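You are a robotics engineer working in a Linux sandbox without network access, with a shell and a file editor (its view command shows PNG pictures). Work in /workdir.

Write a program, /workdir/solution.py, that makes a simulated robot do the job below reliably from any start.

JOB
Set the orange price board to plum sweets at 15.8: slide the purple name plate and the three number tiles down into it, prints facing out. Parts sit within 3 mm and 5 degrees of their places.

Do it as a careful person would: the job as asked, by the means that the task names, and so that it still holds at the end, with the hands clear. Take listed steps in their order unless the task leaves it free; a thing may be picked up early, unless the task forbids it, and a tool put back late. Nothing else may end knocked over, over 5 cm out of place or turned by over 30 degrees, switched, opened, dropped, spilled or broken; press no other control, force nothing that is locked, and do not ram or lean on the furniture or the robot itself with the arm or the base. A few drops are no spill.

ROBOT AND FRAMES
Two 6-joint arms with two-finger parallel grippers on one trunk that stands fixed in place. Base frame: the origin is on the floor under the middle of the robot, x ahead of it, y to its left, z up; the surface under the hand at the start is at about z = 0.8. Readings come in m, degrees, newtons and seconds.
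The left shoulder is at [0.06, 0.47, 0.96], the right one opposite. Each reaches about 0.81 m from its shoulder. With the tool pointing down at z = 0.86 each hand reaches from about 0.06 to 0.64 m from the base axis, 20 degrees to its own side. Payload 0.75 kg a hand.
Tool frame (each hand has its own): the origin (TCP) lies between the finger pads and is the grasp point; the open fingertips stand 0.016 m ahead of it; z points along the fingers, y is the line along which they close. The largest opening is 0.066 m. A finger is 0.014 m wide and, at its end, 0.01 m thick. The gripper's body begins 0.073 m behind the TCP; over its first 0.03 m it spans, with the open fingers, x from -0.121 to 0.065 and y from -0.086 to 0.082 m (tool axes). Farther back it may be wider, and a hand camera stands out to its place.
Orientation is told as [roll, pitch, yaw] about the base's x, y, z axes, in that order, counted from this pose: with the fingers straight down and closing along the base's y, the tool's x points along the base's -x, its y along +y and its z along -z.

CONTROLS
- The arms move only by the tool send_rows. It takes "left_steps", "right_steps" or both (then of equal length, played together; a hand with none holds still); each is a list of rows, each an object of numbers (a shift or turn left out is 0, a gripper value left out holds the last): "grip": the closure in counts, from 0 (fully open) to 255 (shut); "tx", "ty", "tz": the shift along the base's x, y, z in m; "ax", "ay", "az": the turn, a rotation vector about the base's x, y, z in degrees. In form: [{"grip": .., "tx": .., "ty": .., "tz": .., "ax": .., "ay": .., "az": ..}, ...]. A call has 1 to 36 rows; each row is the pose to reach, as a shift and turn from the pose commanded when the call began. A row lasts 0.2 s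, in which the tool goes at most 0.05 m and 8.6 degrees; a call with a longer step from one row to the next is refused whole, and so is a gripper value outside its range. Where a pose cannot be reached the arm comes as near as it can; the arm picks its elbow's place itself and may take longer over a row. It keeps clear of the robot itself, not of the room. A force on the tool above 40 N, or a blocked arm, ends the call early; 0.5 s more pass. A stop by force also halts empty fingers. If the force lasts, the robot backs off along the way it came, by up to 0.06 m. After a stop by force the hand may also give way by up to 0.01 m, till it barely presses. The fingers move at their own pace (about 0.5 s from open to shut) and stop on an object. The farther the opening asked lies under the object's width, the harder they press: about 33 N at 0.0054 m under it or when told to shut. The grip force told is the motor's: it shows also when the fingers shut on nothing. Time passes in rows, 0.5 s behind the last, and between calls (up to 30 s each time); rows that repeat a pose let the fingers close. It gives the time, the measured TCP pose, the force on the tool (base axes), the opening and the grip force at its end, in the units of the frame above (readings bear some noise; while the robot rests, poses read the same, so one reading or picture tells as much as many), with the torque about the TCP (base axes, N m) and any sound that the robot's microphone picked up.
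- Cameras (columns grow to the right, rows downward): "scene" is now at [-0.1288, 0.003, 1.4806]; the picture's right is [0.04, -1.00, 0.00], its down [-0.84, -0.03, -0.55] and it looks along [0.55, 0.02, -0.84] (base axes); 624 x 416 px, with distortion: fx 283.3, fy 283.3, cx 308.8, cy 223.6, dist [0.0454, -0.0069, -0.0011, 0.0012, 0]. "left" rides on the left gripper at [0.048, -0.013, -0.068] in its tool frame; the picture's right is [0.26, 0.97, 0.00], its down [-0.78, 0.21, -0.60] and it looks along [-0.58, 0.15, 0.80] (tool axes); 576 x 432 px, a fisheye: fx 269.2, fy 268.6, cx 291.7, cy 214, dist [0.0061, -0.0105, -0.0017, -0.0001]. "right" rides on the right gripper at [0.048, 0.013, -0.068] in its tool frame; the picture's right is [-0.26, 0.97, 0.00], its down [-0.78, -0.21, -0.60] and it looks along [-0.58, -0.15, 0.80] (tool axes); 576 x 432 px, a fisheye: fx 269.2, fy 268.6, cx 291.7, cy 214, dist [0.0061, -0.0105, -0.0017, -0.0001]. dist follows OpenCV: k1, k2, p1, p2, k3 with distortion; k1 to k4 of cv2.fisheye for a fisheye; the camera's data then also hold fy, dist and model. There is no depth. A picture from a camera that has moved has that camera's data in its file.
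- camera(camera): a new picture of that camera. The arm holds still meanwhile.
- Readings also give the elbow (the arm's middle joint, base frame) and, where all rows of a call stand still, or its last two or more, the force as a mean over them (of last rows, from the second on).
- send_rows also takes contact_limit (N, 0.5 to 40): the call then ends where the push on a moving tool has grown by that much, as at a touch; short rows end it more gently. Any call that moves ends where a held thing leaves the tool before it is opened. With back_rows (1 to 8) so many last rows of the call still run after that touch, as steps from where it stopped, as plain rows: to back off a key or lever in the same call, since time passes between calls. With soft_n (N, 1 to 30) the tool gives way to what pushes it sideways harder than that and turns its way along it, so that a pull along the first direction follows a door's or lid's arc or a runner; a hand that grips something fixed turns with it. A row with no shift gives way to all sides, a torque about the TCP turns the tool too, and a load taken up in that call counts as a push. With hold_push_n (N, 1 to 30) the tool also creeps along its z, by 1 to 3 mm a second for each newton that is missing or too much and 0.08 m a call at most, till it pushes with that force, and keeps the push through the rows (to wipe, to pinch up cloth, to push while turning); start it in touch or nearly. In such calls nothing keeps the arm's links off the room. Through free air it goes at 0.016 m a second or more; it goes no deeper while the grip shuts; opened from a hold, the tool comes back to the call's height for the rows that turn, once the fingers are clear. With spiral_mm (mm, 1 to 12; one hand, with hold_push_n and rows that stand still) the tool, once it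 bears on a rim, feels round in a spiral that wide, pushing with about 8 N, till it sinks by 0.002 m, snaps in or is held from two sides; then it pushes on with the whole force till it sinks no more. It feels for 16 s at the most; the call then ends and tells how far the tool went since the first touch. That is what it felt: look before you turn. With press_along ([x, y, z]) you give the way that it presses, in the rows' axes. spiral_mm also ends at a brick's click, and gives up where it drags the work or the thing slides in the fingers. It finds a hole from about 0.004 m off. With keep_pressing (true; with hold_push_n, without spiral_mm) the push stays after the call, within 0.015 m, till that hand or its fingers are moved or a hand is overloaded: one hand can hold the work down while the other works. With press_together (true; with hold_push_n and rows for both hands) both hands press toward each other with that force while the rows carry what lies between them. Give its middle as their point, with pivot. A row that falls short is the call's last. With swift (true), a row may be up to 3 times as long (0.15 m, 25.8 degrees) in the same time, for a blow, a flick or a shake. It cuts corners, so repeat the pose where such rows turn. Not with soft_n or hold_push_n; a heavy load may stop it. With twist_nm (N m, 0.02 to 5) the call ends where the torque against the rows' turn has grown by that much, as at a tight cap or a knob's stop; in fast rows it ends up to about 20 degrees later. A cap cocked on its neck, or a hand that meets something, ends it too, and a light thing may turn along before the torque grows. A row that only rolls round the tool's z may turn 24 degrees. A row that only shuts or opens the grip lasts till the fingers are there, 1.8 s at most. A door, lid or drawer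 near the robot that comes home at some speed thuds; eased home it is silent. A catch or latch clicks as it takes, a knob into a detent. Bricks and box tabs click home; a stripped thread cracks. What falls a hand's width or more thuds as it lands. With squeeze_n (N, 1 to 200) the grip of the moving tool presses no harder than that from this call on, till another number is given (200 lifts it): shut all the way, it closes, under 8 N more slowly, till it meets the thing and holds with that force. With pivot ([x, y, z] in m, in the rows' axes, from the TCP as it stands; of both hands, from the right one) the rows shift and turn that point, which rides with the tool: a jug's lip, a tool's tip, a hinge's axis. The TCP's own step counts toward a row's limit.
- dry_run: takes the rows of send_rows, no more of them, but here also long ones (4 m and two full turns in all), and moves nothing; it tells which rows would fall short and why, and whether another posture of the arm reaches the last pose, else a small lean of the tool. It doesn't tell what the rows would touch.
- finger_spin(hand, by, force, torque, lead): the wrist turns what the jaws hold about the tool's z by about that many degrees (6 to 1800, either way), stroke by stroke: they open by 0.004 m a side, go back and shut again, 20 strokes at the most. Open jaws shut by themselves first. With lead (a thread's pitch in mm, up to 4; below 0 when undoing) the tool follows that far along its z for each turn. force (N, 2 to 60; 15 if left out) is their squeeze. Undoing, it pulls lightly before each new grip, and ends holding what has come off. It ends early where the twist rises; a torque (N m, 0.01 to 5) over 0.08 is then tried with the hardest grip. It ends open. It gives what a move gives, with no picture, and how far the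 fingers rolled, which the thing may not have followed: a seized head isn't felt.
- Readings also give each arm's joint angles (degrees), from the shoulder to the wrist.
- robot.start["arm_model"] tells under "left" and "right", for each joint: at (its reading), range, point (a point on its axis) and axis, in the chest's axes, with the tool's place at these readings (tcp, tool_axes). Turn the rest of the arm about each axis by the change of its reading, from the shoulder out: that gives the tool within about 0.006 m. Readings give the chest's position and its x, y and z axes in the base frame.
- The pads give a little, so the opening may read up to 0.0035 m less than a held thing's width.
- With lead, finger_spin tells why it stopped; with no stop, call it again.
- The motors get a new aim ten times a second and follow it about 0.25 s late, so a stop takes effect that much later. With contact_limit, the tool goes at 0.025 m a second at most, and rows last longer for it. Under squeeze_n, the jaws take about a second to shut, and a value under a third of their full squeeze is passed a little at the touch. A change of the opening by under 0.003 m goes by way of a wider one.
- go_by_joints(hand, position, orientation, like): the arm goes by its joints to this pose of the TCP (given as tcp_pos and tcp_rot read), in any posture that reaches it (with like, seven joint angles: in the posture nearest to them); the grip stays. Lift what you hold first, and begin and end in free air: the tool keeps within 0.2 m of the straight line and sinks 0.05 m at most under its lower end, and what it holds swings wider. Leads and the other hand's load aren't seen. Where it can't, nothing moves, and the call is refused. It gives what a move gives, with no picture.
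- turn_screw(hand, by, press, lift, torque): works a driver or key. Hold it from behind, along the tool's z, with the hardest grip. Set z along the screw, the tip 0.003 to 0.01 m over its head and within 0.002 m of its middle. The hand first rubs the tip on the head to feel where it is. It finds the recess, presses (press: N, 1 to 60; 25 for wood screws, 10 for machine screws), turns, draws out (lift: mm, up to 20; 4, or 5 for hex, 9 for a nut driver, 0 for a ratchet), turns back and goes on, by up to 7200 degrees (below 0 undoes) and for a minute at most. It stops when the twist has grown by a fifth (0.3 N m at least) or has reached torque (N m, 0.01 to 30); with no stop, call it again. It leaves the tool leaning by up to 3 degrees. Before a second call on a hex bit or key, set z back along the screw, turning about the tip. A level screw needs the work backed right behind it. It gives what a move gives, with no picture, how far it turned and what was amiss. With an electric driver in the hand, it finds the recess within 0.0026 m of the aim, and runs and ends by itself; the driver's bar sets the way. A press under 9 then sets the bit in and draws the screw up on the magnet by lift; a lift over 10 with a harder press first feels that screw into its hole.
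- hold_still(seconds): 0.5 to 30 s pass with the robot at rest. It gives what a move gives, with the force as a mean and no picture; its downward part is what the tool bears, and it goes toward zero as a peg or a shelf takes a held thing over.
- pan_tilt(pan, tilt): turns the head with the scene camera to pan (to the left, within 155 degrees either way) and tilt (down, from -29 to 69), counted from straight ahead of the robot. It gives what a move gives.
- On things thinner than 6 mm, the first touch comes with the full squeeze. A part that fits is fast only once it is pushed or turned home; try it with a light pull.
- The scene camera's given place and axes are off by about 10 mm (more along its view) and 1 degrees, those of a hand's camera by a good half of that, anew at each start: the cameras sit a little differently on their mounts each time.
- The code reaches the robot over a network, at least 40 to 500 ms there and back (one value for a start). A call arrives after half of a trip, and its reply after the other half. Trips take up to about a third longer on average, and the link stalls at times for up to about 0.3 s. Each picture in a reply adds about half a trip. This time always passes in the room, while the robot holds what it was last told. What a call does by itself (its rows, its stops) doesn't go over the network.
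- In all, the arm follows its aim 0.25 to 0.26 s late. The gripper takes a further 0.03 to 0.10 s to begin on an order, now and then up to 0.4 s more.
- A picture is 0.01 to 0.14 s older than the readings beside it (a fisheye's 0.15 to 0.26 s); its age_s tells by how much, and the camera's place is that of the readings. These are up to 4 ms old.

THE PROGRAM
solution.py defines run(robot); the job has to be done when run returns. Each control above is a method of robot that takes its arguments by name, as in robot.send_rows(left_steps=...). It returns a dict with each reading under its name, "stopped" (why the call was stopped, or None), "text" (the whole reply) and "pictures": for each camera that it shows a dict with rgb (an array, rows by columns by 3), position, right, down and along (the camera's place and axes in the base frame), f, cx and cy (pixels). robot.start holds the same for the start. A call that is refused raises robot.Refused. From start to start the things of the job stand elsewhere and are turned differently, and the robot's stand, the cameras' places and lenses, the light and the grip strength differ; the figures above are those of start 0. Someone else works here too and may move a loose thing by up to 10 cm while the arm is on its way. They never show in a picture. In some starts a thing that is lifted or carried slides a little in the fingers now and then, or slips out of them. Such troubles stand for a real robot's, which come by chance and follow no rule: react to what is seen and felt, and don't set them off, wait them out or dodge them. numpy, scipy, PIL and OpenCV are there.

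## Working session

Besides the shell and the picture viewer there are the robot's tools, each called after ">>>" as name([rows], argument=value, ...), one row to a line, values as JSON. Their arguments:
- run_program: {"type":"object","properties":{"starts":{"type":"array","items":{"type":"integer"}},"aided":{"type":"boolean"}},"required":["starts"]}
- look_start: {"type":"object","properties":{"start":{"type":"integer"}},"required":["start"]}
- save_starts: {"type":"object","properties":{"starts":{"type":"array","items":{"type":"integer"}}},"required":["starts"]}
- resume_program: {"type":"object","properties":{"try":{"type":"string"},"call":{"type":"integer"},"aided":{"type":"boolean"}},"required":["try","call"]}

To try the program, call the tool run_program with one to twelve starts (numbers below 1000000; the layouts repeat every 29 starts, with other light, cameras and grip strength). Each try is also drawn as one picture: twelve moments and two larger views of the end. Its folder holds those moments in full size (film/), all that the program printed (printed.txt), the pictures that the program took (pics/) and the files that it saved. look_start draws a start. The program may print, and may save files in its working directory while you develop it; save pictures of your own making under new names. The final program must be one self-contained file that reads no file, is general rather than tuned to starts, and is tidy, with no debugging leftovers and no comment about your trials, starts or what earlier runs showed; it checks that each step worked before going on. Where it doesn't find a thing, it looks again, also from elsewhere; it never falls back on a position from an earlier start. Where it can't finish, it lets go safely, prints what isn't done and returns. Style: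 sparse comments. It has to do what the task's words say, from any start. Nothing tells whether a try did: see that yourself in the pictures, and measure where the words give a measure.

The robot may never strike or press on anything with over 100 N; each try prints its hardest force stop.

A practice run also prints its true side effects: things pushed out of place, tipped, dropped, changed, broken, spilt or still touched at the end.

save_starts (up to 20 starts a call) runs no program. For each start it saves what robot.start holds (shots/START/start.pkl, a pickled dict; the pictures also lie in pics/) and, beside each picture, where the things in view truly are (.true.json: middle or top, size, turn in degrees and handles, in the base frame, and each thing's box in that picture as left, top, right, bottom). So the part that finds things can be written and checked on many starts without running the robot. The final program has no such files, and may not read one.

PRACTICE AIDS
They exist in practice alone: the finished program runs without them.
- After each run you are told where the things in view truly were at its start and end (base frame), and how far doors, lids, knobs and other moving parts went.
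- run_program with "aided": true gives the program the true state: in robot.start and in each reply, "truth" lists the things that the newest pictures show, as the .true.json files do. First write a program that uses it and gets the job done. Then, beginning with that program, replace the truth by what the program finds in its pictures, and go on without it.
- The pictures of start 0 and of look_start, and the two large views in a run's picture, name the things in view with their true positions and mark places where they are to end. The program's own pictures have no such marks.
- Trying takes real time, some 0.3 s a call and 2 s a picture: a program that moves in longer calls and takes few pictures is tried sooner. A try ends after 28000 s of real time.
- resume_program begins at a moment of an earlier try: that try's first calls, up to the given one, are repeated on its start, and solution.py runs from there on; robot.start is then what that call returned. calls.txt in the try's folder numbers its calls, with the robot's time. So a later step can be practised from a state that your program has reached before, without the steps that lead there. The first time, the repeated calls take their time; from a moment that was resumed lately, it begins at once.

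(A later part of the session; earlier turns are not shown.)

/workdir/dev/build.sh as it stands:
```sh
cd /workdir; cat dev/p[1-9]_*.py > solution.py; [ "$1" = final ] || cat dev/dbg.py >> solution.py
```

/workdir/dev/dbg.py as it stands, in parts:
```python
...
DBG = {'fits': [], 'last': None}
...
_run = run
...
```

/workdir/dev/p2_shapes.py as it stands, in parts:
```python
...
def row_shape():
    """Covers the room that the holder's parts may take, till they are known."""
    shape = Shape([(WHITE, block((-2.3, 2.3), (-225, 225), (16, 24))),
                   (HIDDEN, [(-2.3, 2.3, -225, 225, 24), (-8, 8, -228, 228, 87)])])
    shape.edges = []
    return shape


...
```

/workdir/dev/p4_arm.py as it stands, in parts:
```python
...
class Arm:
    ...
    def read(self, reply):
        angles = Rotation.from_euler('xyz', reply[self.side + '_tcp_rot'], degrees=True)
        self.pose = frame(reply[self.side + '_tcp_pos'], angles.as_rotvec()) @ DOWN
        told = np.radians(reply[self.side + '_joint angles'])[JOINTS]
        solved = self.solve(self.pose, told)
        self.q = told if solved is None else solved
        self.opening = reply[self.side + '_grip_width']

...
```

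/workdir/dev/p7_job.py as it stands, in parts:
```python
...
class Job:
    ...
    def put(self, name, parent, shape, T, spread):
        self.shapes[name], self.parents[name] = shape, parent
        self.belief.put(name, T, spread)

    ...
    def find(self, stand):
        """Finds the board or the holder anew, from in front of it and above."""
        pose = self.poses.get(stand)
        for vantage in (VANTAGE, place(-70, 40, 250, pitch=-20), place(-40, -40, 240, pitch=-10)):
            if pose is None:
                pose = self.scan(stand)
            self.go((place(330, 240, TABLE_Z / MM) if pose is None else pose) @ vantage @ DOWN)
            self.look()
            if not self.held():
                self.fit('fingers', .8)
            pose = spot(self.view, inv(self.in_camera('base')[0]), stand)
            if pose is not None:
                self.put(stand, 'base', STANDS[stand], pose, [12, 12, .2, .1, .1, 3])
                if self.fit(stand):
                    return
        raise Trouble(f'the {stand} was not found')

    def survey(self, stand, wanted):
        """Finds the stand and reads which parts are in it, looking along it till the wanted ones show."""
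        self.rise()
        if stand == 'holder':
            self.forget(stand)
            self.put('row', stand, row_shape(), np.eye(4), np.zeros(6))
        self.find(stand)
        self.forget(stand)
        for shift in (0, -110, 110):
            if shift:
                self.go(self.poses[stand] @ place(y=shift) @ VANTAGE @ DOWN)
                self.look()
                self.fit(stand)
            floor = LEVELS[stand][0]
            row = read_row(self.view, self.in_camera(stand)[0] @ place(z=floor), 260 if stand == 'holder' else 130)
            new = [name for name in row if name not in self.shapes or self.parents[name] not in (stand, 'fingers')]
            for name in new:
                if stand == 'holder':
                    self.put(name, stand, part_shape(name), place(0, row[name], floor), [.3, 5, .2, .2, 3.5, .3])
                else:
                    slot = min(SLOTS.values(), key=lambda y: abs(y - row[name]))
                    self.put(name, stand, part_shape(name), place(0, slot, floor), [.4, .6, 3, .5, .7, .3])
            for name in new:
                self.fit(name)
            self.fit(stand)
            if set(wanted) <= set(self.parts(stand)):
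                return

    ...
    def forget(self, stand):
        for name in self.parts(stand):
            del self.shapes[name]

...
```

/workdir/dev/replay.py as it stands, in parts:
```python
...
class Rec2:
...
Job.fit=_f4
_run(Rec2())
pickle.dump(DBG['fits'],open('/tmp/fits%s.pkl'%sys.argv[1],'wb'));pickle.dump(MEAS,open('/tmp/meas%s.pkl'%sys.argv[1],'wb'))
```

>>> run_program(starts=[11,13,14,15,16,17,18,19,20,21])

```text
start 11: the program crashed; ended at 12 s after 8 calls; force stops 0; side effects: none; picture: runs/015_start11/film.png
truly, at the start (base frame, m): purple name plate middle [0.311, 0.186, 0.845], turned -88.0 degrees; number one tile middle [0.313, 0.259, 0.845], turned -88.0 degrees; number five tile middle [0.32, 0.055, 0.845], turned -88.0 degrees; number eight tile middle [0.31, 0.375, 0.845], turned -88.0 degrees; green name plate middle [0.304, 0.448, 0.845], turned -88.0 degrees; number three tile middle [0.312, 0.317, 0.845], turned -88.0 degrees; price board middle [0.395, 0.35, 0.833], turned -90.0 degrees; green sweet middle [0.543, -0.203, 0.844], turned 0.0 degrees; green sweet middle [0.496, -0.2, 0.817], turned -1.0 degrees; green sweet middle [0.524, -0.2, 0.83], turned 168.0 degrees; green sweet middle [0.522, -0.202, 0.816], turned 17.0 degrees; tile holder middle [0.311, 0.259, 0.808], turned -88.0 degrees; green sweet middle [0.497, -0.159, 0.842], turned -11.0 degrees; spray bottle trigger middle [0.703, 0.6, 1.025], turned to -0.0 degrees (shut 0.0, open 20.0); green sweet middle [0.555, -0.16, 0.856], turned -175.0 degrees; green sweet middle [0.584, -0.174, 0.86], turned 130.0 degrees
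truly, at the end (base frame, m): purple name plate middle [0.311, 0.186, 0.845], turned -88.0 degrees; number one tile middle [0.313, 0.259, 0.845], turned -88.0 degrees; number five tile middle [0.32, 0.055, 0.845], turned -88.0 degrees; number eight tile middle [0.31, 0.375, 0.845], turned -88.0 degrees; number three tile middle [0.312, 0.317, 0.845], turned -88.0 degrees; tile holder middle [0.311, 0.259, 0.808], turned -88.0 degrees; green name plate middle [0.304, 0.448, 0.845], turned -88.0 degrees; number two tile middle [0.318, 0.113, 0.845], turned -88.0 degrees; price board middle [0.395, 0.35, 0.833], turned -90.0 degrees; green tub lid middle [0.53, 0.18, 0.864], turned -90.0 degrees; tub with the green lid middle [0.53, 0.18, 0.833], turned -90.0 degrees; green sweet middle [0.521, 0.064, 0.839], turned 54.0 degrees; sweet scoop middle [0.6, 0.315, 0.821], turned 2.0 degrees; green sweet middle [0.52, 0.042, 0.818], turned 98.0 degrees; green sweet middle [0.5, 0.013, 0.825], turned -1.0 degrees; green sweet middle [0.508, -0.009, 0.851], turned -124.0 degrees
truly, parts that move: spray bottle trigger turns from 0 (shut) to 20 (open) degrees: -0 at the start, -0 to -0 on the way, -0 at the end

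Traceback (most recent call last):
  File "solution.py", line 859, in run
    try: _run(robot)
         ~~~~^^^^^^^
  File "solution.py", line 816, in run
    job.work()
    ~~~~~~~~^^
  File "solution.py", line 803, in work
    self.survey('holder', [name for name in self.unset() if name not in self.parts('board')])
    ~~~~~~~~~~~^^^^^^^^^^^^^^^^^^^^^^^^^^^^^^^^^^^^^^^^^^^^^^^^^^^^^^^^^^^^^^^^^^^^^^^^^^^^^^
  File "solution.py", line 665, in survey
    self.find(stand)
    ~~~~~~~~~^^^^^^^
  File "solution.py", line 651, in find
    self.fit('fingers', .8)
    ~~~~~~~~^^^^^^^^^^^^^^^
  File "solution.py", line 840, in _fit2
    DBG['last'] = L = []; ok = _fit(self, name, *a, **k); slid = len(L) > 1 and L[1][0] > L[0][0] + .12
                               ~~~~^^^^^^^^^^^^^^^^^^^^^
  File "solution.py", line 606, in fit
    share, match = self.match(name)
                   ~~~~~~~~~~^^^^^^
  File "solution.py", line 834, in _match2
    share, m = _match(self, name)
               ~~~~~~^^^^^^^^^^^^
  File "solution.py", line 598, in match
    others = [(shape, self.in_camera(other)[0]) for other, shape in self.shapes.items() if other != name]
                      ~~~~~~~~~~~~~~^^^^^^^
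  File "solution.py", line 583, in in_camera
    return self.belief.chain(names, self.view_q)
           ~~~~~~~~~~~~~~~~~^^^^^^^^^^^^^^^^^^^^
  File "solution.py", line 473, in chain
    step, rows, own = self.pose[name], self.rows[name], np.eye(6)
                      ~~~~~~~~~^^^^^^
KeyError: 'holder'

start 13: the program crashed; ended at 17 s after 8 calls; force stops 0; side effects: none; picture: runs/015_start13/film.png
truly, at the start (base frame, m): purple name plate middle [0.398, 0.122, 0.845], turned -89.0 degrees; number one tile middle [0.401, 0.196, 0.845], turned -89.0 degrees; number five tile middle [0.403, -0.008, 0.845], turned -89.0 degrees; number eight tile middle [0.4, 0.312, 0.845], turned -89.0 degrees; number two tile middle [0.403, 0.05, 0.845], turned -89.0 degrees; green name plate middle [0.395, 0.384, 0.845], turned -89.0 degrees; number three tile middle [0.401, 0.254, 0.845], turned -89.0 degrees; tile holder middle [0.399, 0.196, 0.808], turned -89.0 degrees; price board middle [0.495, 0.25, 0.833], turned -90.0 degrees; green sweet middle [0.608, -0.109, 0.851], turned -124.0 degrees; green sweet middle [0.6, -0.087, 0.825], turned -1.0 degrees; green sweet middle [0.598, -0.145, 0.853], turned -168.0 degrees; green sweet middle [0.621, -0.036, 0.839], turned 54.0 degrees; green sweet middle [0.622, -0.054, 0.837], turned 171.0 degrees; green tub lid middle [0.63, 0.08, 0.864], turned -90.0 degrees; green sweet middle [0.62, -0.059, 0.818], turned 98.0 degrees
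truly, at the end (base frame, m): purple name plate middle [0.398, 0.122, 0.845], turned -89.0 degrees; number one tile middle [0.401, 0.196, 0.845], turned -89.0 degrees; number five tile middle [0.403, -0.008, 0.845], turned -89.0 degrees; number eight tile middle [0.4, 0.312, 0.845], turned -89.0 degrees; number three tile middle [0.401, 0.254, 0.845], turned -89.0 degrees; tile holder middle [0.399, 0.196, 0.808], turned -89.0 degrees; number two tile middle [0.403, 0.05, 0.845], turned -89.0 degrees; price board middle [0.495, 0.25, 0.833], turned -90.0 degrees; green name plate middle [0.395, 0.384, 0.845], turned -89.0 degrees; green tub lid middle [0.63, 0.08, 0.864], turned -90.0 degrees; tub with the green lid middle [0.63, 0.08, 0.833], turned -90.0 degrees; green sweet middle [0.621, -0.036, 0.839], turned 54.0 degrees; sweet scoop middle [0.7, 0.215, 0.821], turned 2.0 degrees; green sweet middle [0.622, -0.054, 0.837], turned 171.0 degrees; green sweet middle [0.649, -0.022, 0.829], turned 179.0 degrees; green sweet middle [0.62, -0.059, 0.818], turned 98.0 degrees
truly, parts that move: top drawer slides from 0 (shut) to 695 (open) mm: 0 at the start, 0 to 0 on the way, 0 at the end

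Traceback (most recent call last):
  File "solution.py", line 859, in run
    try: _run(robot)
         ~~~~^^^^^^^
  File "solution.py", line 816, in run
    job.work()
    ~~~~~~~~^^
  File "solution.py", line 803, in work
    self.survey('holder', [name for name in self.unset() if name not in self.parts('board')])
    ~~~~~~~~~~~^^^^^^^^^^^^^^^^^^^^^^^^^^^^^^^^^^^^^^^^^^^^^^^^^^^^^^^^^^^^^^^^^^^^^^^^^^^^^^
  File "solution.py", line 665, in survey
    self.find(stand)
    ~~~~~~~~~^^^^^^^
  File "solution.py", line 651, in find
    self.fit('fingers', .8)
    ~~~~~~~~^^^^^^^^^^^^^^^
  File "solution.py", line 840, in _fit2
    DBG['last'] = L = []; ok = _fit(self, name, *a, **k); slid = len(L) > 1 and L[1][0] > L[0][0] + .12
                               ~~~~^^^^^^^^^^^^^^^^^^^^^
  File "solution.py", line 606, in fit
    share, match = self.match(name)
                   ~~~~~~~~~~^^^^^^
  File "solution.py", line 834, in _match2
    share, m = _match(self, name)
               ~~~~~~^^^^^^^^^^^^
  File "solution.py", line 598, in match
    others = [(shape, self.in_camera(other)[0]) for other, shape in self.shapes.items() if other != name]
                      ~~~~~~~~~~~~~~^^^^^^^
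  File "solution.py", line 583, in in_camera
    return self.belief.chain(names, self.view_q)
           ~~~~~~~~~~~~~~~~~^^^^^^^^^^^^^^^^^^^^
  File "solution.py", line 473, in chain
    step, rows, own = self.pose[name], self.rows[name], np.eye(6)
                      ~~~~~~~~~^^^^^^
KeyError: 'holder'

start 14: the program crashed; ended at 15 s after 8 calls; force stops 0; side effects: none; picture: runs/015_start14/film.png
truly, at the start (base frame, m): purple name plate middle [0.317, 0.137, 0.845], turned -87.0 degrees; number one tile middle [0.317, 0.21, 0.845], turned -87.0 degrees; number five tile middle [0.329, 0.006, 0.845], turned -87.0 degrees; number eight tile middle [0.31, 0.326, 0.845], turned -87.0 degrees; number two tile middle [0.325, 0.064, 0.845], turned -87.0 degrees; tile holder middle [0.315, 0.21, 0.808], turned -87.0 degrees; green name plate middle [0.301, 0.399, 0.845], turned -87.0 degrees; number three tile middle [0.313, 0.268, 0.845], turned -87.0 degrees; green tub lid middle [0.58, 0.08, 0.864], turned -90.0 degrees; price board middle [0.445, 0.25, 0.833], turned -90.0 degrees; green sweet middle [0.571, -0.036, 0.839], turned 54.0 degrees; green sweet middle [0.55, -0.087, 0.825], turned -1.0 degrees; green sweet middle [0.558, -0.109, 0.851], turned -124.0 degrees; green sweet middle [0.572, -0.054, 0.837], turned 171.0 degrees; tub with the green lid middle [0.58, 0.08, 0.833], turned -90.0 degrees; green sweet middle [0.548, -0.145, 0.853], turned -168.0 degrees
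truly, at the end (base frame, m): purple name plate middle [0.317, 0.137, 0.845], turned -87.0 degrees; number one tile middle [0.317, 0.21, 0.845], turned -87.0 degrees; number five tile middle [0.329, 0.006, 0.845], turned -87.0 degrees; number eight tile middle [0.31, 0.326, 0.845], turned -87.0 degrees; number three tile middle [0.313, 0.268, 0.845], turned -87.0 degrees; tile holder middle [0.315, 0.21, 0.808], turned -87.0 degrees; number two tile middle [0.325, 0.064, 0.845], turned -87.0 degrees; green name plate middle [0.301, 0.399, 0.845], turned -87.0 degrees; price board middle [0.445, 0.25, 0.833], turned -90.0 degrees; green tub lid middle [0.58, 0.08, 0.864], turned -90.0 degrees; tub with the green lid middle [0.58, 0.08, 0.833], turned -90.0 degrees; green sweet middle [0.547, -0.259, 0.842], turned -11.0 degrees; green sweet middle [0.546, -0.3, 0.817], turned -1.0 degrees; green sweet middle [0.573, -0.3, 0.83], turned 168.0 degrees; green sweet middle [0.55, -0.216, 0.857], turned -176.0 degrees; green sweet middle [0.593, -0.303, 0.844], turned 0.0 degrees
truly, parts that move: spray bottle trigger turns from 0 (shut) to 20 (open) degrees: -0 at the start, -0 to -0 on the way, -0 at the end; top drawer slides from 0 (shut) to 695 (open) mm: 0 at the start, 0 to 0 on the way, 0 at the end

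Traceback (most recent call last):
  File "solution.py", line 859, in run
    try: _run(robot)
         ~~~~^^^^^^^
  File "solution.py", line 816, in run
    job.work()
    ~~~~~~~~^^
  File "solution.py", line 803, in work
    self.survey('holder', [name for name in self.unset() if name not in self.parts('board')])
    ~~~~~~~~~~~^^^^^^^^^^^^^^^^^^^^^^^^^^^^^^^^^^^^^^^^^^^^^^^^^^^^^^^^^^^^^^^^^^^^^^^^^^^^^^
  File "solution.py", line 665, in survey
    self.find(stand)
    ~~~~~~~~~^^^^^^^
  File "solution.py", line 651, in find
    self.fit('fingers', .8)
    ~~~~~~~~^^^^^^^^^^^^^^^
  File "solution.py", line 840, in _fit2
    DBG['last'] = L = []; ok = _fit(self, name, *a, **k); slid = len(L) > 1 and L[1][0] > L[0][0] + .12
                               ~~~~^^^^^^^^^^^^^^^^^^^^^
  File "solution.py", line 606, in fit
    share, match = self.match(name)
                   ~~~~~~~~~~^^^^^^
  File "solution.py", line 834, in _match2
    share, m = _match(self, name)
               ~~~~~~^^^^^^^^^^^^
  File "solution.py", line 598, in match
    others = [(shape, self.in_camera(other)[0]) for other, shape in self.shapes.items() if other != name]
                      ~~~~~~~~~~~~~~^^^^^^^
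  File "solution.py", line 583, in in_camera
    return self.belief.chain(names, self.view_q)
           ~~~~~~~~~~~~~~~~~^^^^^^^^^^^^^^^^^^^^
  File "solution.py", line 473, in chain
    step, rows, own = self.pose[name], self.rows[name], np.eye(6)
                      ~~~~~~~~~^^^^^^
KeyError: 'holder'

start 15: the program crashed; ended at 15 s after 8 calls; force stops 0; side effects: none; picture: runs/015_start15/film.png
truly, at the start (base frame, m): purple name plate middle [0.388, 0.081, 0.845], turned -95.0 degrees; number one tile middle [0.399, 0.153, 0.845], turned -95.0 degrees; number five tile middle [0.381, -0.05, 0.845], turned -95.0 degrees; number eight tile middle [0.41, 0.269, 0.845], turned -95.0 degrees; number two tile middle [0.386, 0.008, 0.845], turned -95.0 degrees; number three tile middle [0.404, 0.211, 0.845], turned -95.0 degrees; green name plate middle [0.412, 0.342, 0.845], turned -95.0 degrees; tile holder middle [0.397, 0.153, 0.808], turned -95.0 degrees; price board middle [0.495, 0.25, 0.833], turned -90.0 degrees; green sweet middle [0.608, -0.109, 0.851], turned -124.0 degrees; green sweet middle [0.598, -0.145, 0.853], turned -168.0 degrees; green sweet middle [0.6, -0.087, 0.825], turned -1.0 degrees; green sweet middle [0.621, -0.036, 0.839], turned 54.0 degrees; green tub lid middle [0.63, 0.08, 0.864], turned -90.0 degrees; green sweet middle [0.622, -0.054, 0.837], turned 171.0 degrees; green sweet middle [0.62, -0.059, 0.818], turned 98.0 degrees
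truly, at the end (base frame, m): purple name plate middle [0.388, 0.081, 0.845], turned -95.0 degrees; number one tile middle [0.399, 0.153, 0.845], turned -95.0 degrees; number five tile middle [0.381, -0.05, 0.845], turned -95.0 degrees; number eight tile middle [0.41, 0.269, 0.845], turned -95.0 degrees; number three tile middle [0.404, 0.211, 0.845], turned -95.0 degrees; tile holder middle [0.397, 0.153, 0.808], turned -95.0 degrees; number two tile middle [0.386, 0.008, 0.845], turned -95.0 degrees; green name plate middle [0.412, 0.342, 0.845], turned -95.0 degrees; price board middle [0.495, 0.25, 0.833], turned -90.0 degrees; green tub lid middle [0.63, 0.08, 0.864], turned -90.0 degrees; tub with the green lid middle [0.63, 0.08, 0.833], turned -90.0 degrees; green sweet middle [0.621, -0.036, 0.839], turned 54.0 degrees; green sweet middle [0.622, -0.054, 0.837], turned 171.0 degrees; green sweet middle [0.649, -0.022, 0.829], turned 179.0 degrees; green sweet middle [0.6, -0.087, 0.825], turned -1.0 degrees; green sweet middle [0.62, -0.059, 0.818], turned 98.0 degrees
truly, parts that move: top drawer slides from 0 (shut) to 695 (open) mm: 0 at the start, 0 to 0 on the way, 0 at the end

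Traceback (most recent call last):
  File "solution.py", line 859, in run
    try: _run(robot)
         ~~~~^^^^^^^
  File "solution.py", line 816, in run
    job.work()
    ~~~~~~~~^^
  File "solution.py", line 803, in work
    self.survey('holder', [name for name in self.unset() if name not in self.parts('board')])
    ~~~~~~~~~~~^^^^^^^^^^^^^^^^^^^^^^^^^^^^^^^^^^^^^^^^^^^^^^^^^^^^^^^^^^^^^^^^^^^^^^^^^^^^^^
  File "solution.py", line 665, in survey
    self.find(stand)
    ~~~~~~~~~^^^^^^^
  File "solution.py", line 651, in find
    self.fit('fingers', .8)
    ~~~~~~~~^^^^^^^^^^^^^^^
  File "solution.py", line 840, in _fit2
    DBG['last'] = L = []; ok = _fit(self, name, *a, **k); slid = len(L) > 1 and L[1][0] > L[0][0] + .12
                               ~~~~^^^^^^^^^^^^^^^^^^^^^
  File "solution.py", line 606, in fit
    share, match = self.match(name)
                   ~~~~~~~~~~^^^^^^
  File "solution.py", line 834, in _match2
    share, m = _match(self, name)
               ~~~~~~^^^^^^^^^^^^
  File "solution.py", line 598, in match
    others = [(shape, self.in_camera(other)[0]) for other, shape in self.shapes.items() if other != name]
                      ~~~~~~~~~~~~~~^^^^^^^
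  File "solution.py", line 583, in in_camera
    return self.belief.chain(names, self.view_q)
           ~~~~~~~~~~~~~~~~~^^^^^^^^^^^^^^^^^^^^
  File "solution.py", line 473, in chain
    step, rows, own = self.pose[name], self.rows[name], np.eye(6)
                      ~~~~~~~~~^^^^^^
KeyError: 'holder'

start 16: the program crashed; ended at 17 s after 8 calls; force stops 0; side effects: none; picture: runs/015_start16/film.png
truly, at the start (base frame, m): purple name plate middle [0.336, 0.144, 0.845], turned -82.0 degrees; number one tile middle [0.33, 0.217, 0.845], turned -82.0 degrees; number five tile middle [0.359, 0.015, 0.845], turned -82.0 degrees; number eight tile middle [0.313, 0.332, 0.845], turned -82.0 degrees; green name plate middle [0.298, 0.404, 0.845], turned -82.0 degrees; green sweet middle [0.546, -0.3, 0.817], turned -1.0 degrees; green sweet middle [0.574, -0.3, 0.83], turned 168.0 degrees; green sweet middle [0.593, -0.303, 0.844], turned 0.0 degrees; green sweet middle [0.547, -0.259, 0.842], turned -11.0 degrees; number three tile middle [0.321, 0.275, 0.845], turned -82.0 degrees; green sweet middle [0.572, -0.302, 0.816], turned 17.0 degrees; green sweet middle [0.613, -0.318, 0.813], turned 82.0 degrees; green sweet middle [0.599, -0.247, 0.865], turned 102.0 degrees; green sweet middle [0.605, -0.26, 0.856], turned -175.0 degrees; green sweet middle [0.551, -0.216, 0.857], turned -176.0 degrees; green sweet middle [0.56, -0.238, 0.832], turned 52.0 degrees
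truly, at the end (base frame, m): purple name plate middle [0.336, 0.144, 0.845], turned -82.0 degrees; number one tile middle [0.33, 0.217, 0.845], turned -82.0 degrees; number five tile middle [0.359, 0.015, 0.845], turned -82.0 degrees; number eight tile middle [0.313, 0.332, 0.845], turned -82.0 degrees; number three tile middle [0.321, 0.275, 0.845], turned -82.0 degrees; tile holder middle [0.328, 0.217, 0.808], turned -82.0 degrees; number two tile middle [0.351, 0.073, 0.845], turned -82.0 degrees; green name plate middle [0.298, 0.404, 0.845], turned -82.0 degrees; price board middle [0.445, 0.25, 0.833], turned -90.0 degrees; green tub lid middle [0.58, 0.08, 0.864], turned -90.0 degrees; tub with the green lid middle [0.58, 0.08, 0.833], turned -90.0 degrees; green sweet middle [0.547, -0.259, 0.842], turned -11.0 degrees; green sweet middle [0.546, -0.3, 0.817], turned -1.0 degrees; green sweet middle [0.551, -0.216, 0.857], turned -176.0 degrees; green sweet middle [0.574, -0.3, 0.83], turned 168.0 degrees; sweet scoop middle [0.65, 0.215, 0.821], turned 2.0 degrees
truly, parts that move: top drawer slides from 0 (shut) to 695 (open) mm: 0 at the start, 0 to 0 on the way, 0 at the end

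Traceback (most recent call last):
  File "solution.py", line 859, in run
    try: _run(robot)
         ~~~~^^^^^^^
  File "solution.py", line 816, in run
    job.work()
    ~~~~~~~~^^
  File "solution.py", line 803, in work
    self.survey('holder', [name for name in self.unset() if name not in self.parts('board')])
    ~~~~~~~~~~~^^^^^^^^^^^^^^^^^^^^^^^^^^^^^^^^^^^^^^^^^^^^^^^^^^^^^^^^^^^^^^^^^^^^^^^^^^^^^^
  File "solution.py", line 665, in survey
    self.find(stand)
    ~~~~~~~~~^^^^^^^
  File "solution.py", line 651, in find
    self.fit('fingers', .8)
    ~~~~~~~~^^^^^^^^^^^^^^^
  File "solution.py", line 840, in _fit2
    DBG['last'] = L = []; ok = _fit(self, name, *a, **k); slid = len(L) > 1 and L[1][0] > L[0][0] + .12
                               ~~~~^^^^^^^^^^^^^^^^^^^^^
  File "solution.py", line 606, in fit
    share, match = self.match(name)
                   ~~~~~~~~~~^^^^^^
  File "solution.py", line 834, in _match2
    share, m = _match(self, name)
               ~~~~~~^^^^^^^^^^^^
  File "solution.py", line 598, in match
    others = [(shape, self.in_camera(other)[0]) for other, shape in self.shapes.items() if other != name]
                      ~~~~~~~~~~~~~~^^^^^^^
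  File "solution.py", line 583, in in_camera
    return self.belief.chain(names, self.view_q)
           ~~~~~~~~~~~~~~~~~^^^^^^^^^^^^^^^^^^^^
  File "solution.py", line 473, in chain
    step, rows, own = self.pose[name], self.rows[name], np.eye(6)
                      ~~~~~~~~~^^^^^^
KeyError: 'holder'

start 17: the program crashed; ended at 15 s after 8 calls; force stops 0; side effects: none; picture: runs/015_start17/film.png
truly, at the start (base frame, m): purple name plate middle [0.286, 0.13, 0.845], turned -91.0 degrees; number one tile middle [0.292, 0.203, 0.845], turned -91.0 degrees; number five tile middle [0.288, -0.001, 0.845], turned -91.0 degrees; number eight tile middle [0.294, 0.319, 0.845], turned -91.0 degrees; number two tile middle [0.289, 0.057, 0.845], turned -91.0 degrees; tile holder middle [0.29, 0.203, 0.808], turned -91.0 degrees; green sweet middle [0.508, -0.059, 0.851], turned -124.0 degrees; green sweet middle [0.498, -0.095, 0.853], turned -168.0 degrees; green sweet middle [0.5, -0.037, 0.825], turned -1.0 degrees; green sweet middle [0.521, 0.014, 0.839], turned 54.0 degrees; green name plate middle [0.291, 0.392, 0.845], turned -91.0 degrees; green sweet middle [0.522, -0.004, 0.837], turned 171.0 degrees; number three tile middle [0.293, 0.261, 0.845], turned -91.0 degrees; green sweet middle [0.544, -0.046, 0.866], turned -4.0 degrees; green sweet middle [0.52, -0.009, 0.818], turned 98.0 degrees; green sweet middle [0.524, -0.1, 0.85], turned 64.0 degrees
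truly, at the end (base frame, m): purple name plate middle [0.286, 0.13, 0.845], turned -91.0 degrees; number one tile middle [0.292, 0.203, 0.845], turned -91.0 degrees; number five tile middle [0.288, -0.001, 0.845], turned -91.0 degrees; number eight tile middle [0.294, 0.319, 0.845], turned -91.0 degrees; number three tile middle [0.293, 0.261, 0.845], turned -91.0 degrees; tile holder middle [0.29, 0.203, 0.808], turned -91.0 degrees; number two tile middle [0.289, 0.057, 0.845], turned -91.0 degrees; green name plate middle [0.291, 0.392, 0.845], turned -91.0 degrees; price board middle [0.395, 0.3, 0.833], turned -90.0 degrees; green tub lid middle [0.53, 0.13, 0.864], turned -90.0 degrees; tub with the green lid middle [0.53, 0.13, 0.833], turned -90.0 degrees; green sweet middle [0.521, 0.014, 0.839], turned 54.0 degrees; green sweet middle [0.496, -0.25, 0.817], turned -1.0 degrees; green sweet middle [0.497, -0.209, 0.842], turned -11.0 degrees; green sweet middle [0.522, -0.004, 0.837], turned 171.0 degrees; green sweet middle [0.524, -0.25, 0.83], turned 168.0 degrees
truly, parts that move: spray bottle trigger turns from 0 (shut) to 20 (open) degrees: -0 at the start, -0 to -0 on the way, -0 at the end; top drawer slides from 0 (shut) to 695 (open) mm: 0 at the start, 0 to 0 on the way, 0 at the end

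Traceback (most recent call last):
  File "solution.py", line 859, in run
    try: _run(robot)
         ~~~~^^^^^^^
  File "solution.py", line 816, in run
    job.work()
    ~~~~~~~~^^
  File "solution.py", line 803, in work
    self.survey('holder', [name for name in self.unset() if name not in self.parts('board')])
    ~~~~~~~~~~~^^^^^^^^^^^^^^^^^^^^^^^^^^^^^^^^^^^^^^^^^^^^^^^^^^^^^^^^^^^^^^^^^^^^^^^^^^^^^^
  File "solution.py", line 665, in survey
    self.find(stand)
    ~~~~~~~~~^^^^^^^
  File "solution.py", line 651, in find
    self.fit('fingers', .8)
    ~~~~~~~~^^^^^^^^^^^^^^^
  File "solution.py", line 840, in _fit2
    DBG['last'] = L = []; ok = _fit(self, name, *a, **k); slid = len(L) > 1 and L[1][0] > L[0][0] + .12
                               ~~~~^^^^^^^^^^^^^^^^^^^^^
  File "solution.py", line 606, in fit
    share, match = self.match(name)
                   ~~~~~~~~~~^^^^^^
  File "solution.py", line 834, in _match2
    share, m = _match(self, name)
               ~~~~~~^^^^^^^^^^^^
  File "solution.py", line 598, in match
    others = [(shape, self.in_camera(other)[0]) for other, shape in self.shapes.items() if other != name]
                      ~~~~~~~~~~~~~~^^^^^^^
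  File "solution.py", line 583, in in_camera
    return self.belief.chain(names, self.view_q)
           ~~~~~~~~~~~~~~~~~^^^^^^^^^^^^^^^^^^^^
  File "solution.py", line 473, in chain
    step, rows, own = self.pose[name], self.rows[name], np.eye(6)
                      ~~~~~~~~~^^^^^^
KeyError: 'holder'

start 18: the program crashed; ended at 15 s after 8 calls; force stops 0; side effects: none; picture: runs/015_start18/film.png
truly, at the start (base frame, m): purple name plate middle [0.324, 0.098, 0.845], turned -97.0 degrees; number one tile middle [0.337, 0.17, 0.845], turned -97.0 degrees; number five tile middle [0.312, -0.032, 0.845], turned -97.0 degrees; number eight tile middle [0.351, 0.285, 0.845], turned -97.0 degrees; number two tile middle [0.319, 0.025, 0.845], turned -97.0 degrees; green name plate middle [0.356, 0.358, 0.845], turned -97.0 degrees; tile holder middle [0.335, 0.171, 0.808], turned -97.0 degrees; number three tile middle [0.344, 0.228, 0.845], turned -97.0 degrees; green sweet middle [0.558, -0.109, 0.851], turned -124.0 degrees; green sweet middle [0.55, -0.087, 0.825], turned -1.0 degrees; green sweet middle [0.571, -0.036, 0.839], turned 54.0 degrees; green tub lid middle [0.58, 0.08, 0.864], turned -90.0 degrees; green sweet middle [0.548, -0.145, 0.853], turned -168.0 degrees; green sweet middle [0.572, -0.054, 0.837], turned 171.0 degrees; price board middle [0.445, 0.25, 0.833], turned -90.0 degrees; green sweet middle [0.57, -0.058, 0.818], turned 98.0 degrees
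truly, at the end (base frame, m): purple name plate middle [0.324, 0.098, 0.845], turned -97.0 degrees; number one tile middle [0.337, 0.17, 0.845], turned -97.0 degrees; number five tile middle [0.312, -0.032, 0.845], turned -97.0 degrees; number eight tile middle [0.351, 0.285, 0.845], turned -97.0 degrees; number three tile middle [0.344, 0.228, 0.845], turned -97.0 degrees; tile holder middle [0.335, 0.171, 0.808], turned -97.0 degrees; number two tile middle [0.319, 0.025, 0.845], turned -97.0 degrees; green name plate middle [0.356, 0.358, 0.845], turned -97.0 degrees; price board middle [0.445, 0.25, 0.833], turned -90.0 degrees; green tub lid middle [0.58, 0.08, 0.864], turned -90.0 degrees; tub with the green lid middle [0.58, 0.08, 0.833], turned -90.0 degrees; green sweet middle [0.571, -0.036, 0.839], turned 54.0 degrees; green sweet middle [0.572, -0.054, 0.837], turned 171.0 degrees; green sweet middle [0.547, -0.259, 0.842], turned -11.0 degrees; green sweet middle [0.546, -0.3, 0.817], turned -1.0 degrees; green sweet middle [0.599, -0.022, 0.829], turned 179.0 degrees
truly, parts that move: spray bottle trigger turns from 0 (shut) to 20 (open) degrees: -0 at the start, -0 to -0 on the way, -0 at the end; top drawer slides from 0 (shut) to 695 (open) mm: 0 at the start, 0 to 0 on the way, 0 at the end

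Traceback (most recent call last):
  File "solution.py", line 859, in run
    try: _run(robot)
         ~~~~^^^^^^^
  File "solution.py", line 816, in run
    job.work()
    ~~~~~~~~^^
  File "solution.py", line 803, in work
    self.survey('holder', [name for name in self.unset() if name not in self.parts('board')])
    ~~~~~~~~~~~^^^^^^^^^^^^^^^^^^^^^^^^^^^^^^^^^^^^^^^^^^^^^^^^^^^^^^^^^^^^^^^^^^^^^^^^^^^^^^
  File "solution.py", line 665, in survey
    self.find(stand)
    ~~~~~~~~~^^^^^^^
  File "solution.py", line 651, in find
    self.fit('fingers', .8)
    ~~~~~~~~^^^^^^^^^^^^^^^
  File "solution.py", line 840, in _fit2
    DBG['last'] = L = []; ok = _fit(self, name, *a, **k); slid = len(L) > 1 and L[1][0] > L[0][0] + .12
                               ~~~~^^^^^^^^^^^^^^^^^^^^^
  File "solution.py", line 606, in fit
    share, match = self.match(name)
                   ~~~~~~~~~~^^^^^^
  File "solution.py", line 834, in _match2
    share, m = _match(self, name)
               ~~~~~~^^^^^^^^^^^^
  File "solution.py", line 598, in match
    others = [(shape, self.in_camera(other)[0]) for other, shape in self.shapes.items() if other != name]
                      ~~~~~~~~~~~~~~^^^^^^^
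  File "solution.py", line 583, in in_camera
    return self.belief.chain(names, self.view_q)
           ~~~~~~~~~~~~~~~~~^^^^^^^^^^^^^^^^^^^^
  File "solution.py", line 473, in chain
    step, rows, own = self.pose[name], self.rows[name], np.eye(6)
                      ~~~~~~~~~^^^^^^
KeyError: 'holder'

start 19: the program crashed; ended at 14 s after 8 calls; force stops 0; side effects: none; picture: runs/015_start19/film.png
truly, at the start (base frame, m): purple name plate middle [0.333, 0.092, 0.845], turned -82.0 degrees; number one tile middle [0.327, 0.165, 0.845], turned -82.0 degrees; number five tile middle [0.357, -0.037, 0.845], turned -82.0 degrees; number eight tile middle [0.31, 0.279, 0.845], turned -82.0 degrees; number two tile middle [0.348, 0.02, 0.845], turned -82.0 degrees; green name plate middle [0.295, 0.351, 0.845], turned -82.0 degrees; tile holder middle [0.325, 0.164, 0.808], turned -82.0 degrees; number three tile middle [0.319, 0.222, 0.845], turned -82.0 degrees; green sweet middle [0.558, -0.109, 0.851], turned -124.0 degrees; green sweet middle [0.548, -0.145, 0.853], turned -168.0 degrees; green sweet middle [0.55, -0.087, 0.825], turned -1.0 degrees; green sweet middle [0.571, -0.036, 0.839], turned 54.0 degrees; price board middle [0.445, 0.25, 0.833], turned -90.0 degrees; green sweet middle [0.572, -0.054, 0.837], turned 171.0 degrees; green tub lid middle [0.58, 0.08, 0.864], turned -90.0 degrees; green sweet middle [0.57, -0.059, 0.818], turned 98.0 degrees
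truly, at the end (base frame, m): purple name plate middle [0.333, 0.092, 0.845], turned -82.0 degrees; number one tile middle [0.327, 0.165, 0.845], turned -82.0 degrees; number five tile middle [0.357, -0.037, 0.845], turned -82.0 degrees; number eight tile middle [0.31, 0.279, 0.845], turned -82.0 degrees; number three tile middle [0.319, 0.222, 0.845], turned -82.0 degrees; tile holder middle [0.325, 0.164, 0.808], turned -82.0 degrees; number two tile middle [0.348, 0.02, 0.845], turned -82.0 degrees; green name plate middle [0.295, 0.351, 0.845], turned -82.0 degrees; price board middle [0.445, 0.25, 0.833], turned -90.0 degrees; green tub lid middle [0.58, 0.08, 0.864], turned -90.0 degrees; tub with the green lid middle [0.58, 0.08, 0.833], turned -90.0 degrees; green sweet middle [0.571, -0.036, 0.839], turned 54.0 degrees; green sweet middle [0.547, -0.259, 0.842], turned -11.0 degrees; green sweet middle [0.546, -0.3, 0.817], turned -1.0 degrees; green sweet middle [0.572, -0.054, 0.837], turned 171.0 degrees; green sweet middle [0.55, -0.087, 0.825], turned -1.0 degrees
truly, parts that move: top drawer slides from 0 (shut) to 695 (open) mm: 0 at the start, 0 to 0 on the way, 0 at the end

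Traceback (most recent call last):
  File "solution.py", line 859, in run
    try: _run(robot)
         ~~~~^^^^^^^
  File "solution.py", line 816, in run
    job.work()
    ~~~~~~~~^^
  File "solution.py", line 803, in work
    self.survey('holder', [name for name in self.unset() if name not in self.parts('board')])
    ~~~~~~~~~~~^^^^^^^^^^^^^^^^^^^^^^^^^^^^^^^^^^^^^^^^^^^^^^^^^^^^^^^^^^^^^^^^^^^^^^^^^^^^^^
  File "solution.py", line 665, in survey
    self.find(stand)
    ~~~~~~~~~^^^^^^^
  File "solution.py", line 651, in find
    self.fit('fingers', .8)
    ~~~~~~~~^^^^^^^^^^^^^^^
  File "solution.py", line 840, in _fit2
    DBG['last'] = L = []; ok = _fit(self, name, *a, **k); slid = len(L) > 1 and L[1][0] > L[0][0] + .12
                               ~~~~^^^^^^^^^^^^^^^^^^^^^
  File "solution.py", line 606, in fit
    share, match = self.match(name)
                   ~~~~~~~~~~^^^^^^
  File "solution.py", line 834, in _match2
    share, m = _match(self, name)
               ~~~~~~^^^^^^^^^^^^
  File "solution.py", line 598, in match
    others = [(shape, self.in_camera(other)[0]) for other, shape in self.shapes.items() if other != name]
                      ~~~~~~~~~~~~~~^^^^^^^
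  File "solution.py", line 583, in in_camera
    return self.belief.chain(names, self.view_q)
           ~~~~~~~~~~~~~~~~~^^^^^^^^^^^^^^^^^^^^
  File "solution.py", line 473, in chain
    step, rows, own = self.pose[name], self.rows[name], np.eye(6)
                      ~~~~~~~~~^^^^^^
KeyError: 'holder'

start 20: the program crashed; ended at 14 s after 8 calls; force stops 0; side effects: none; picture: runs/015_start20/film.png
truly, at the start (base frame, m): purple name plate middle [0.388, 0.118, 0.845], turned -90.0 degrees; number one tile middle [0.392, 0.191, 0.845], turned -90.0 degrees; number five tile middle [0.392, -0.013, 0.845], turned -90.0 degrees; number eight tile middle [0.392, 0.307, 0.845], turned -90.0 degrees; number two tile middle [0.392, 0.045, 0.845], turned -90.0 degrees; green name plate middle [0.388, 0.38, 0.845], turned -90.0 degrees; number three tile middle [0.392, 0.249, 0.845], turned -90.0 degrees; tile holder middle [0.39, 0.191, 0.808], turned -90.0 degrees; price board middle [0.495, 0.25, 0.833], turned -90.0 degrees; green sweet middle [0.6, -0.087, 0.825], turned -1.0 degrees; green sweet middle [0.608, -0.109, 0.851], turned -124.0 degrees; green sweet middle [0.621, -0.036, 0.839], turned 54.0 degrees; green tub lid middle [0.63, 0.08, 0.864], turned -90.0 degrees; green sweet middle [0.598, -0.145, 0.853], turned -168.0 degrees; green sweet middle [0.622, -0.054, 0.837], turned 171.0 degrees; green sweet middle [0.62, -0.059, 0.818], turned 98.0 degrees
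truly, at the end (base frame, m): purple name plate middle [0.388, 0.118, 0.845], turned -90.0 degrees; number one tile middle [0.392, 0.191, 0.845], turned -90.0 degrees; number five tile middle [0.392, -0.013, 0.845], turned -90.0 degrees; number eight tile middle [0.392, 0.307, 0.845], turned -90.0 degrees; number three tile middle [0.392, 0.249, 0.845], turned -90.0 degrees; tile holder middle [0.39, 0.191, 0.808], turned -90.0 degrees; number two tile middle [0.392, 0.045, 0.845], turned -90.0 degrees; green name plate middle [0.388, 0.38, 0.845], turned -90.0 degrees; price board middle [0.495, 0.25, 0.833], turned -90.0 degrees; green tub lid middle [0.63, 0.08, 0.864], turned -90.0 degrees; tub with the green lid middle [0.63, 0.08, 0.833], turned -90.0 degrees; green sweet middle [0.621, -0.036, 0.839], turned 54.0 degrees; sweet scoop middle [0.7, 0.215, 0.821], turned 2.0 degrees; green sweet middle [0.622, -0.054, 0.837], turned 171.0 degrees; green sweet middle [0.649, -0.022, 0.829], turned 179.0 degrees; green sweet middle [0.62, -0.059, 0.818], turned 98.0 degrees
truly, parts that move: top drawer slides from 0 (shut) to 695 (open) mm: 0 at the start, 0 to 0 on the way, 0 at the end

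Traceback (most recent call last):
  File "solution.py", line 859, in run
    try: _run(robot)
         ~~~~^^^^^^^
  File "solution.py", line 816, in run
    job.work()
    ~~~~~~~~^^
  File "solution.py", line 803, in work
    self.survey('holder', [name for name in self.unset() if name not in self.parts('board')])
    ~~~~~~~~~~~^^^^^^^^^^^^^^^^^^^^^^^^^^^^^^^^^^^^^^^^^^^^^^^^^^^^^^^^^^^^^^^^^^^^^^^^^^^^^^
  File "solution.py", line 665, in survey
    self.find(stand)
    ~~~~~~~~~^^^^^^^
  File "solution.py", line 651, in find
    self.fit('fingers', .8)
    ~~~~~~~~^^^^^^^^^^^^^^^
  File "solution.py", line 840, in _fit2
    DBG['last'] = L = []; ok = _fit(self, name, *a, **k); slid = len(L) > 1 and L[1][0] > L[0][0] + .12
                               ~~~~^^^^^^^^^^^^^^^^^^^^^
  File "solution.py", line 606, in fit
    share, match = self.match(name)
                   ~~~~~~~~~~^^^^^^
  File "solution.py", line 834, in _match2
    share, m = _match(self, name)
               ~~~~~~^^^^^^^^^^^^
  File "solution.py", line 598, in match
    others = [(shape, self.in_camera(other)[0]) for other, shape in self.shapes.items() if other != name]
                      ~~~~~~~~~~~~~~^^^^^^^
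  File "solution.py", line 583, in in_camera
    return self.belief.chain(names, self.view_q)
           ~~~~~~~~~~~~~~~~~^^^^^^^^^^^^^^^^^^^^
  File "solution.py", line 473, in chain
    step, rows, own = self.pose[name], self.rows[name], np.eye(6)
                      ~~~~~~~~~^^^^^^
KeyError: 'holder'

start 21: the program crashed; ended at 16 s after 8 calls; force stops 0; side effects: none; picture: runs/015_start21/film.png
truly, at the start (base frame, m): purple name plate middle [0.344, 0.179, 0.845], turned -85.0 degrees; number one tile middle [0.342, 0.252, 0.845], turned -85.0 degrees; number five tile middle [0.36, 0.048, 0.845], turned -85.0 degrees; number eight tile middle [0.332, 0.367, 0.845], turned -85.0 degrees; number two tile middle [0.355, 0.106, 0.845], turned -85.0 degrees; green name plate middle [0.322, 0.44, 0.845], turned -85.0 degrees; number three tile middle [0.337, 0.31, 0.845], turned -85.0 degrees; tile holder middle [0.34, 0.252, 0.808], turned -85.0 degrees; price board middle [0.445, 0.25, 0.833], turned -90.0 degrees; green tub lid middle [0.58, 0.08, 0.864], turned -90.0 degrees; green sweet middle [0.571, -0.036, 0.839], turned 54.0 degrees; green sweet middle [0.55, -0.087, 0.825], turned -1.0 degrees; green sweet middle [0.558, -0.109, 0.851], turned -124.0 degrees; green sweet middle [0.572, -0.054, 0.837], turned 171.0 degrees; green sweet middle [0.548, -0.145, 0.853], turned -168.0 degrees; green sweet middle [0.57, -0.058, 0.818], turned 98.0 degrees
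truly, at the end (base frame, m): purple name plate middle [0.344, 0.179, 0.845], turned -85.0 degrees; number one tile middle [0.342, 0.252, 0.845], turned -85.0 degrees; number five tile middle [0.36, 0.048, 0.845], turned -85.0 degrees; number eight tile middle [0.332, 0.367, 0.845], turned -85.0 degrees; number three tile middle [0.337, 0.31, 0.845], turned -85.0 degrees; tile holder middle [0.34, 0.252, 0.808], turned -85.0 degrees; number two tile middle [0.355, 0.106, 0.845], turned -85.0 degrees; price board middle [0.445, 0.25, 0.833], turned -90.0 degrees; green name plate middle [0.322, 0.44, 0.845], turned -85.0 degrees; green tub lid middle [0.58, 0.08, 0.864], turned -90.0 degrees; tub with the green lid middle [0.58, 0.08, 0.833], turned -90.0 degrees; green sweet middle [0.547, -0.259, 0.842], turned -11.0 degrees; green sweet middle [0.546, -0.3, 0.817], turned -1.0 degrees; sweet scoop middle [0.65, 0.215, 0.821], turned 2.0 degrees; green sweet middle [0.551, -0.216, 0.857], turned -176.0 degrees; green sweet middle [0.574, -0.3, 0.83], turned 168.0 degrees
truly, parts that move: spray bottle trigger turns from 0 (shut) to 20 (open) degrees: -0 at the start, -0 to -0 on the way, -0 at the end; top drawer slides from 0 (shut) to 695 (open) mm: 0 at the start, 0 to 0 on the way, 0 at the end

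Traceback (most recent call last):
  File "solution.py", line 859, in run
    try: _run(robot)
         ~~~~^^^^^^^
  File "solution.py", line 816, in run
    job.work()
    ~~~~~~~~^^
  File "solution.py", line 803, in work
    self.survey('holder', [name for name in self.unset() if name not in self.parts('board')])
    ~~~~~~~~~~~^^^^^^^^^^^^^^^^^^^^^^^^^^^^^^^^^^^^^^^^^^^^^^^^^^^^^^^^^^^^^^^^^^^^^^^^^^^^^^
  File "solution.py", line 665, in survey
    self.find(stand)
    ~~~~~~~~~^^^^^^^
  File "solution.py", line 651, in find
    self.fit('fingers', .8)
    ~~~~~~~~^^^^^^^^^^^^^^^
  File "solution.py", line 840, in _fit2
    DBG['last'] = L = []; ok = _fit(self, name, *a, **k); slid = len(L) > 1 and L[1][0] > L[0][0] + .12
                               ~~~~^^^^^^^^^^^^^^^^^^^^^
  File "solution.py", line 606, in fit
    share, match = self.match(name)
                   ~~~~~~~~~~^^^^^^
  File "solution.py", line 834, in _match2
    share, m = _match(self, name)
               ~~~~~~^^^^^^^^^^^^
  File "solution.py", line 598, in match
    others = [(shape, self.in_camera(other)[0]) for other, shape in self.shapes.items() if other != name]
                      ~~~~~~~~~~~~~~^^^^^^^
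  File "solution.py", line 583, in in_camera
    return self.belief.chain(names, self.view_q)
           ~~~~~~~~~~~~~~~~~^^^^^^^^^^^^^^^^^^^^
  File "solution.py", line 473, in chain
    step, rows, own = self.pose[name], self.rows[name], np.eye(6)
                      ~~~~~~~~~^^^^^^
KeyError: 'holder'
```

```bash
cd /workdir; python3 - <<'E'
p='dev/p7_job.py'; s=open(p).read()
s=s.replace("""        if stand == 'holder':
            self.forget(stand)
            self.put('row', stand, row_shape(), np.eye(4), np.zeros(6))
        self.find(stand)""","""        self.find(stand)""")
s=s.replace("""[12, 12, .2, .1, .1, 3])
""","""[12, 12, .2, .1, .1, 3])
                if stand == 'holder':
                    self.forget(stand)
                    self.put('row', stand, row_shape(), np.eye(4), np.zeros(6))
""")
open(p,'w').write(s)
E
sh dev/build.sh; python3 dev/replay.py 14_9 2>&1 | cut -c1-150 | tail -12
```

```text
    self.survey('board', self.parts('board'))
    ~~~~~~~~~~~^^^^^^^^^^^^^^^^^^^^^^^^^^^^^^
  File "/workdir/dev/p7_job.py", line 119, in survey
    self.find(stand)
    ~~~~~~~~~^^^^^^^
  File "/workdir/dev/p7_job.py", line 105, in find
    self.fit('fingers', .8)
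    ~~~~~~~~^^^^^^^^^^^^^^^
  File "/workdir/dev/replay.py", line 33, in _f4
    T=self.in_camera(name)[0];ok=_f3(self,name,*a,**k);(v,info,q,w),cov,uv=DBG['last']
                                                       ^^^^^^^^^^^^^^^^^^^
ValueError: not enough values to unpack (expected 3, got 1)
```

```bash
cd /workdir; python3 - <<'E'
p='dev/replay.py'; s=open(p).read()
a=s.index('MEAS=[]')
s=s[:a]+'''_run(Rec2())
pickle.dump(DBG['fits'],open('/tmp/fits%s.pkl'%sys.argv[1],'wb'))
'''
open(p,'w').write(s)
E
time python3 dev/replay.py 14_9 2>&1 | cut -c1-130 > /tmp/r.txt; head -12 /tmp/r.txt; grep -E "SLID|NO|Look|Not|Error" /tmp/r.txt; tail -6 /tmp/r.txt
```

```text
5 FIT fingers ok q 0.99 - n 158 v [7.8 1.4 -1.4 -1.4 0.9 0.2] chi 3.1 sd [0.1 0.1 0.2 0.3 0.3 0.2] pose [3.7 -5.9 78.2 30.8 25.6 -
5 FIT board ok q 0.93 - n 277 v [-2.7 -1.3 3.1 1.4 -2.6 -0.4] chi 1.9 sd [0.4 0.4 0.9 0.6 0.4 0.3] pose [448.1 252.9 800.0 0.0 -0.
5 FIT board ok q 0.93 - n 276 v [0.2 -0.3 0.3 -0.1 -0.0 -0.0] chi 1.3 sd [0.3 0.3 0.6 0.5 0.3 0.2] pose [445.6 249.1 800.0 0.0 -0.
8 FIT fingers ok q 1.00 - n 150 v [-0.0 -0.0 0.0 -0.1 0.1 -0.0] chi 0.5 sd [0.1 0.1 0.2 0.2 0.2 0.1] pose [3.6 -5.9 78.2 30.7 25.7
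8 FIT holder ok q 0.98 - n 134 v [12.0 4.7 3.5 0.1 -0.6 -0.1] chi 1.5 sd [0.6 2.8 1.5 0.8 0.7 0.3] pose [308.5 191.0 800.0 0.0 0.0
8 FIT purple ok q 1.00 - n 37 v [-0.1 2.5 0.2 -0.1 -4.0 -0.1] chi 1.2 sd [0.8 0.8 1.8 0.6 0.4 0.4] pose [-0.0 -72.1 5.0 0.0 -3.9 -
8 FIT green ok q 0.87 - n 53 v [0.9 -4.9 -1.9 -0.4 -3.3 -0.3] chi 1.7 sd [0.9 1.4 2.0 0.5 0.5 0.3] pose [0.0 191.0 5.0 0.0 -3.3 -0
8 FIT 1 ok q 1.00 - n 41 v [0.0 0.4 -0.0 -0.1 3.1 -0.0] chi 0.9 sd [0.6 0.4 1.2 0.4 0.5 0.4] pose [0.0 -1.2 5.0 -0.0 3.0 -0.0] 
8 FIT 2 ok q 0.97 - n 39 v [0.4 -4.8 -0.7 0.2 2.8 0.2] chi 1.3 sd [0.8 0.9 1.5 0.4 0.6 0.3] pose [0.0 -147.5 5.0 0.0 2.6 0.1] 
8 FIT 3 ok q 0.89 - n 38 v [0.1 1.1 -0.1 -0.1 3.1 -0.0] chi 0.9 sd [0.6 0.5 1.1 0.4 0.5 0.3] pose [0.0 58.4 5.0 -0.0 3.0 -0.0] 
8 FIT 5 ok q 0.92 - n 39 v [0.3 -2.7 -0.4 0.1 2.4 0.1] chi 0.9 sd [0.8 1.3 1.5 0.4 0.6 0.3] pose [0.0 -205.8 5.0 0.0 2.4 0.1] 
8 FIT 8 ok q 0.86 - n 37 v [0.1 1.3 -0.1 -0.0 3.0 -0.0] chi 0.9 sd [0.6 0.7 1.2 0.4 0.5 0.3] pose [0.0 117.7 5.0 -0.0 2.9 -0.0] 
155 FIT board ok q 0.81 - n 145 v [4.1 0.7 0.5 0.1 -0.4 -0.7] chi 0.4 sd [0.4 0.4 1.1 0.5 0.5 0.2] pose [444.3 244.1 800.0 0.0 -0.
155 FIT purple ok q 0.81 - n 42 v [0.2 -0.1 -1.9 -0.1 0.1 -0.1] chi 0.6 sd [0.6 0.5 1.4 0.5 0.6 0.3] pose [0.0 75.2 12.6 0.0 0.0 -
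155 FIT 1 ok q 0.95 - n 39 v [0.1 -0.3 0.9 0.2 -0.4 0.0] chi 0.8 sd [0.5 0.5 1.3 0.5 0.4 0.4] pose [0.1 12.5 15.0 0.1 -0.3 -0.0] 
155 FIT 5 ok q 1.00 - n 39 v [0.1 0.2 0.9 -0.2 -0.3 -0.0] chi 0.7 sd [0.5 0.5 1.2 0.5 0.4 0.3] pose [0.1 -34.6 14.9 -0.1 -0.2 -0.0
155 FIT 8 ok q 1.00 - n 37 v [0.2 -0.1 0.6 0.1 -0.2 0.1] chi 0.5 sd [0.5 0.6 1.3 0.5 0.4 0.3] pose [0.1 -90.3 14.6 0.0 -0.1 0.0] 
155 FIT board ok q 0.85 - n 195 v [-0.2 0.1 0.4 0.1 0.0 0.0] chi 0.5 sd [0.3 0.2 0.6 0.3 0.3 0.1] pose [444.0 244.7 800.0 0.0 -0.0
real	0m54.114s
user	1m20.747s
sys	0m1.294s
```

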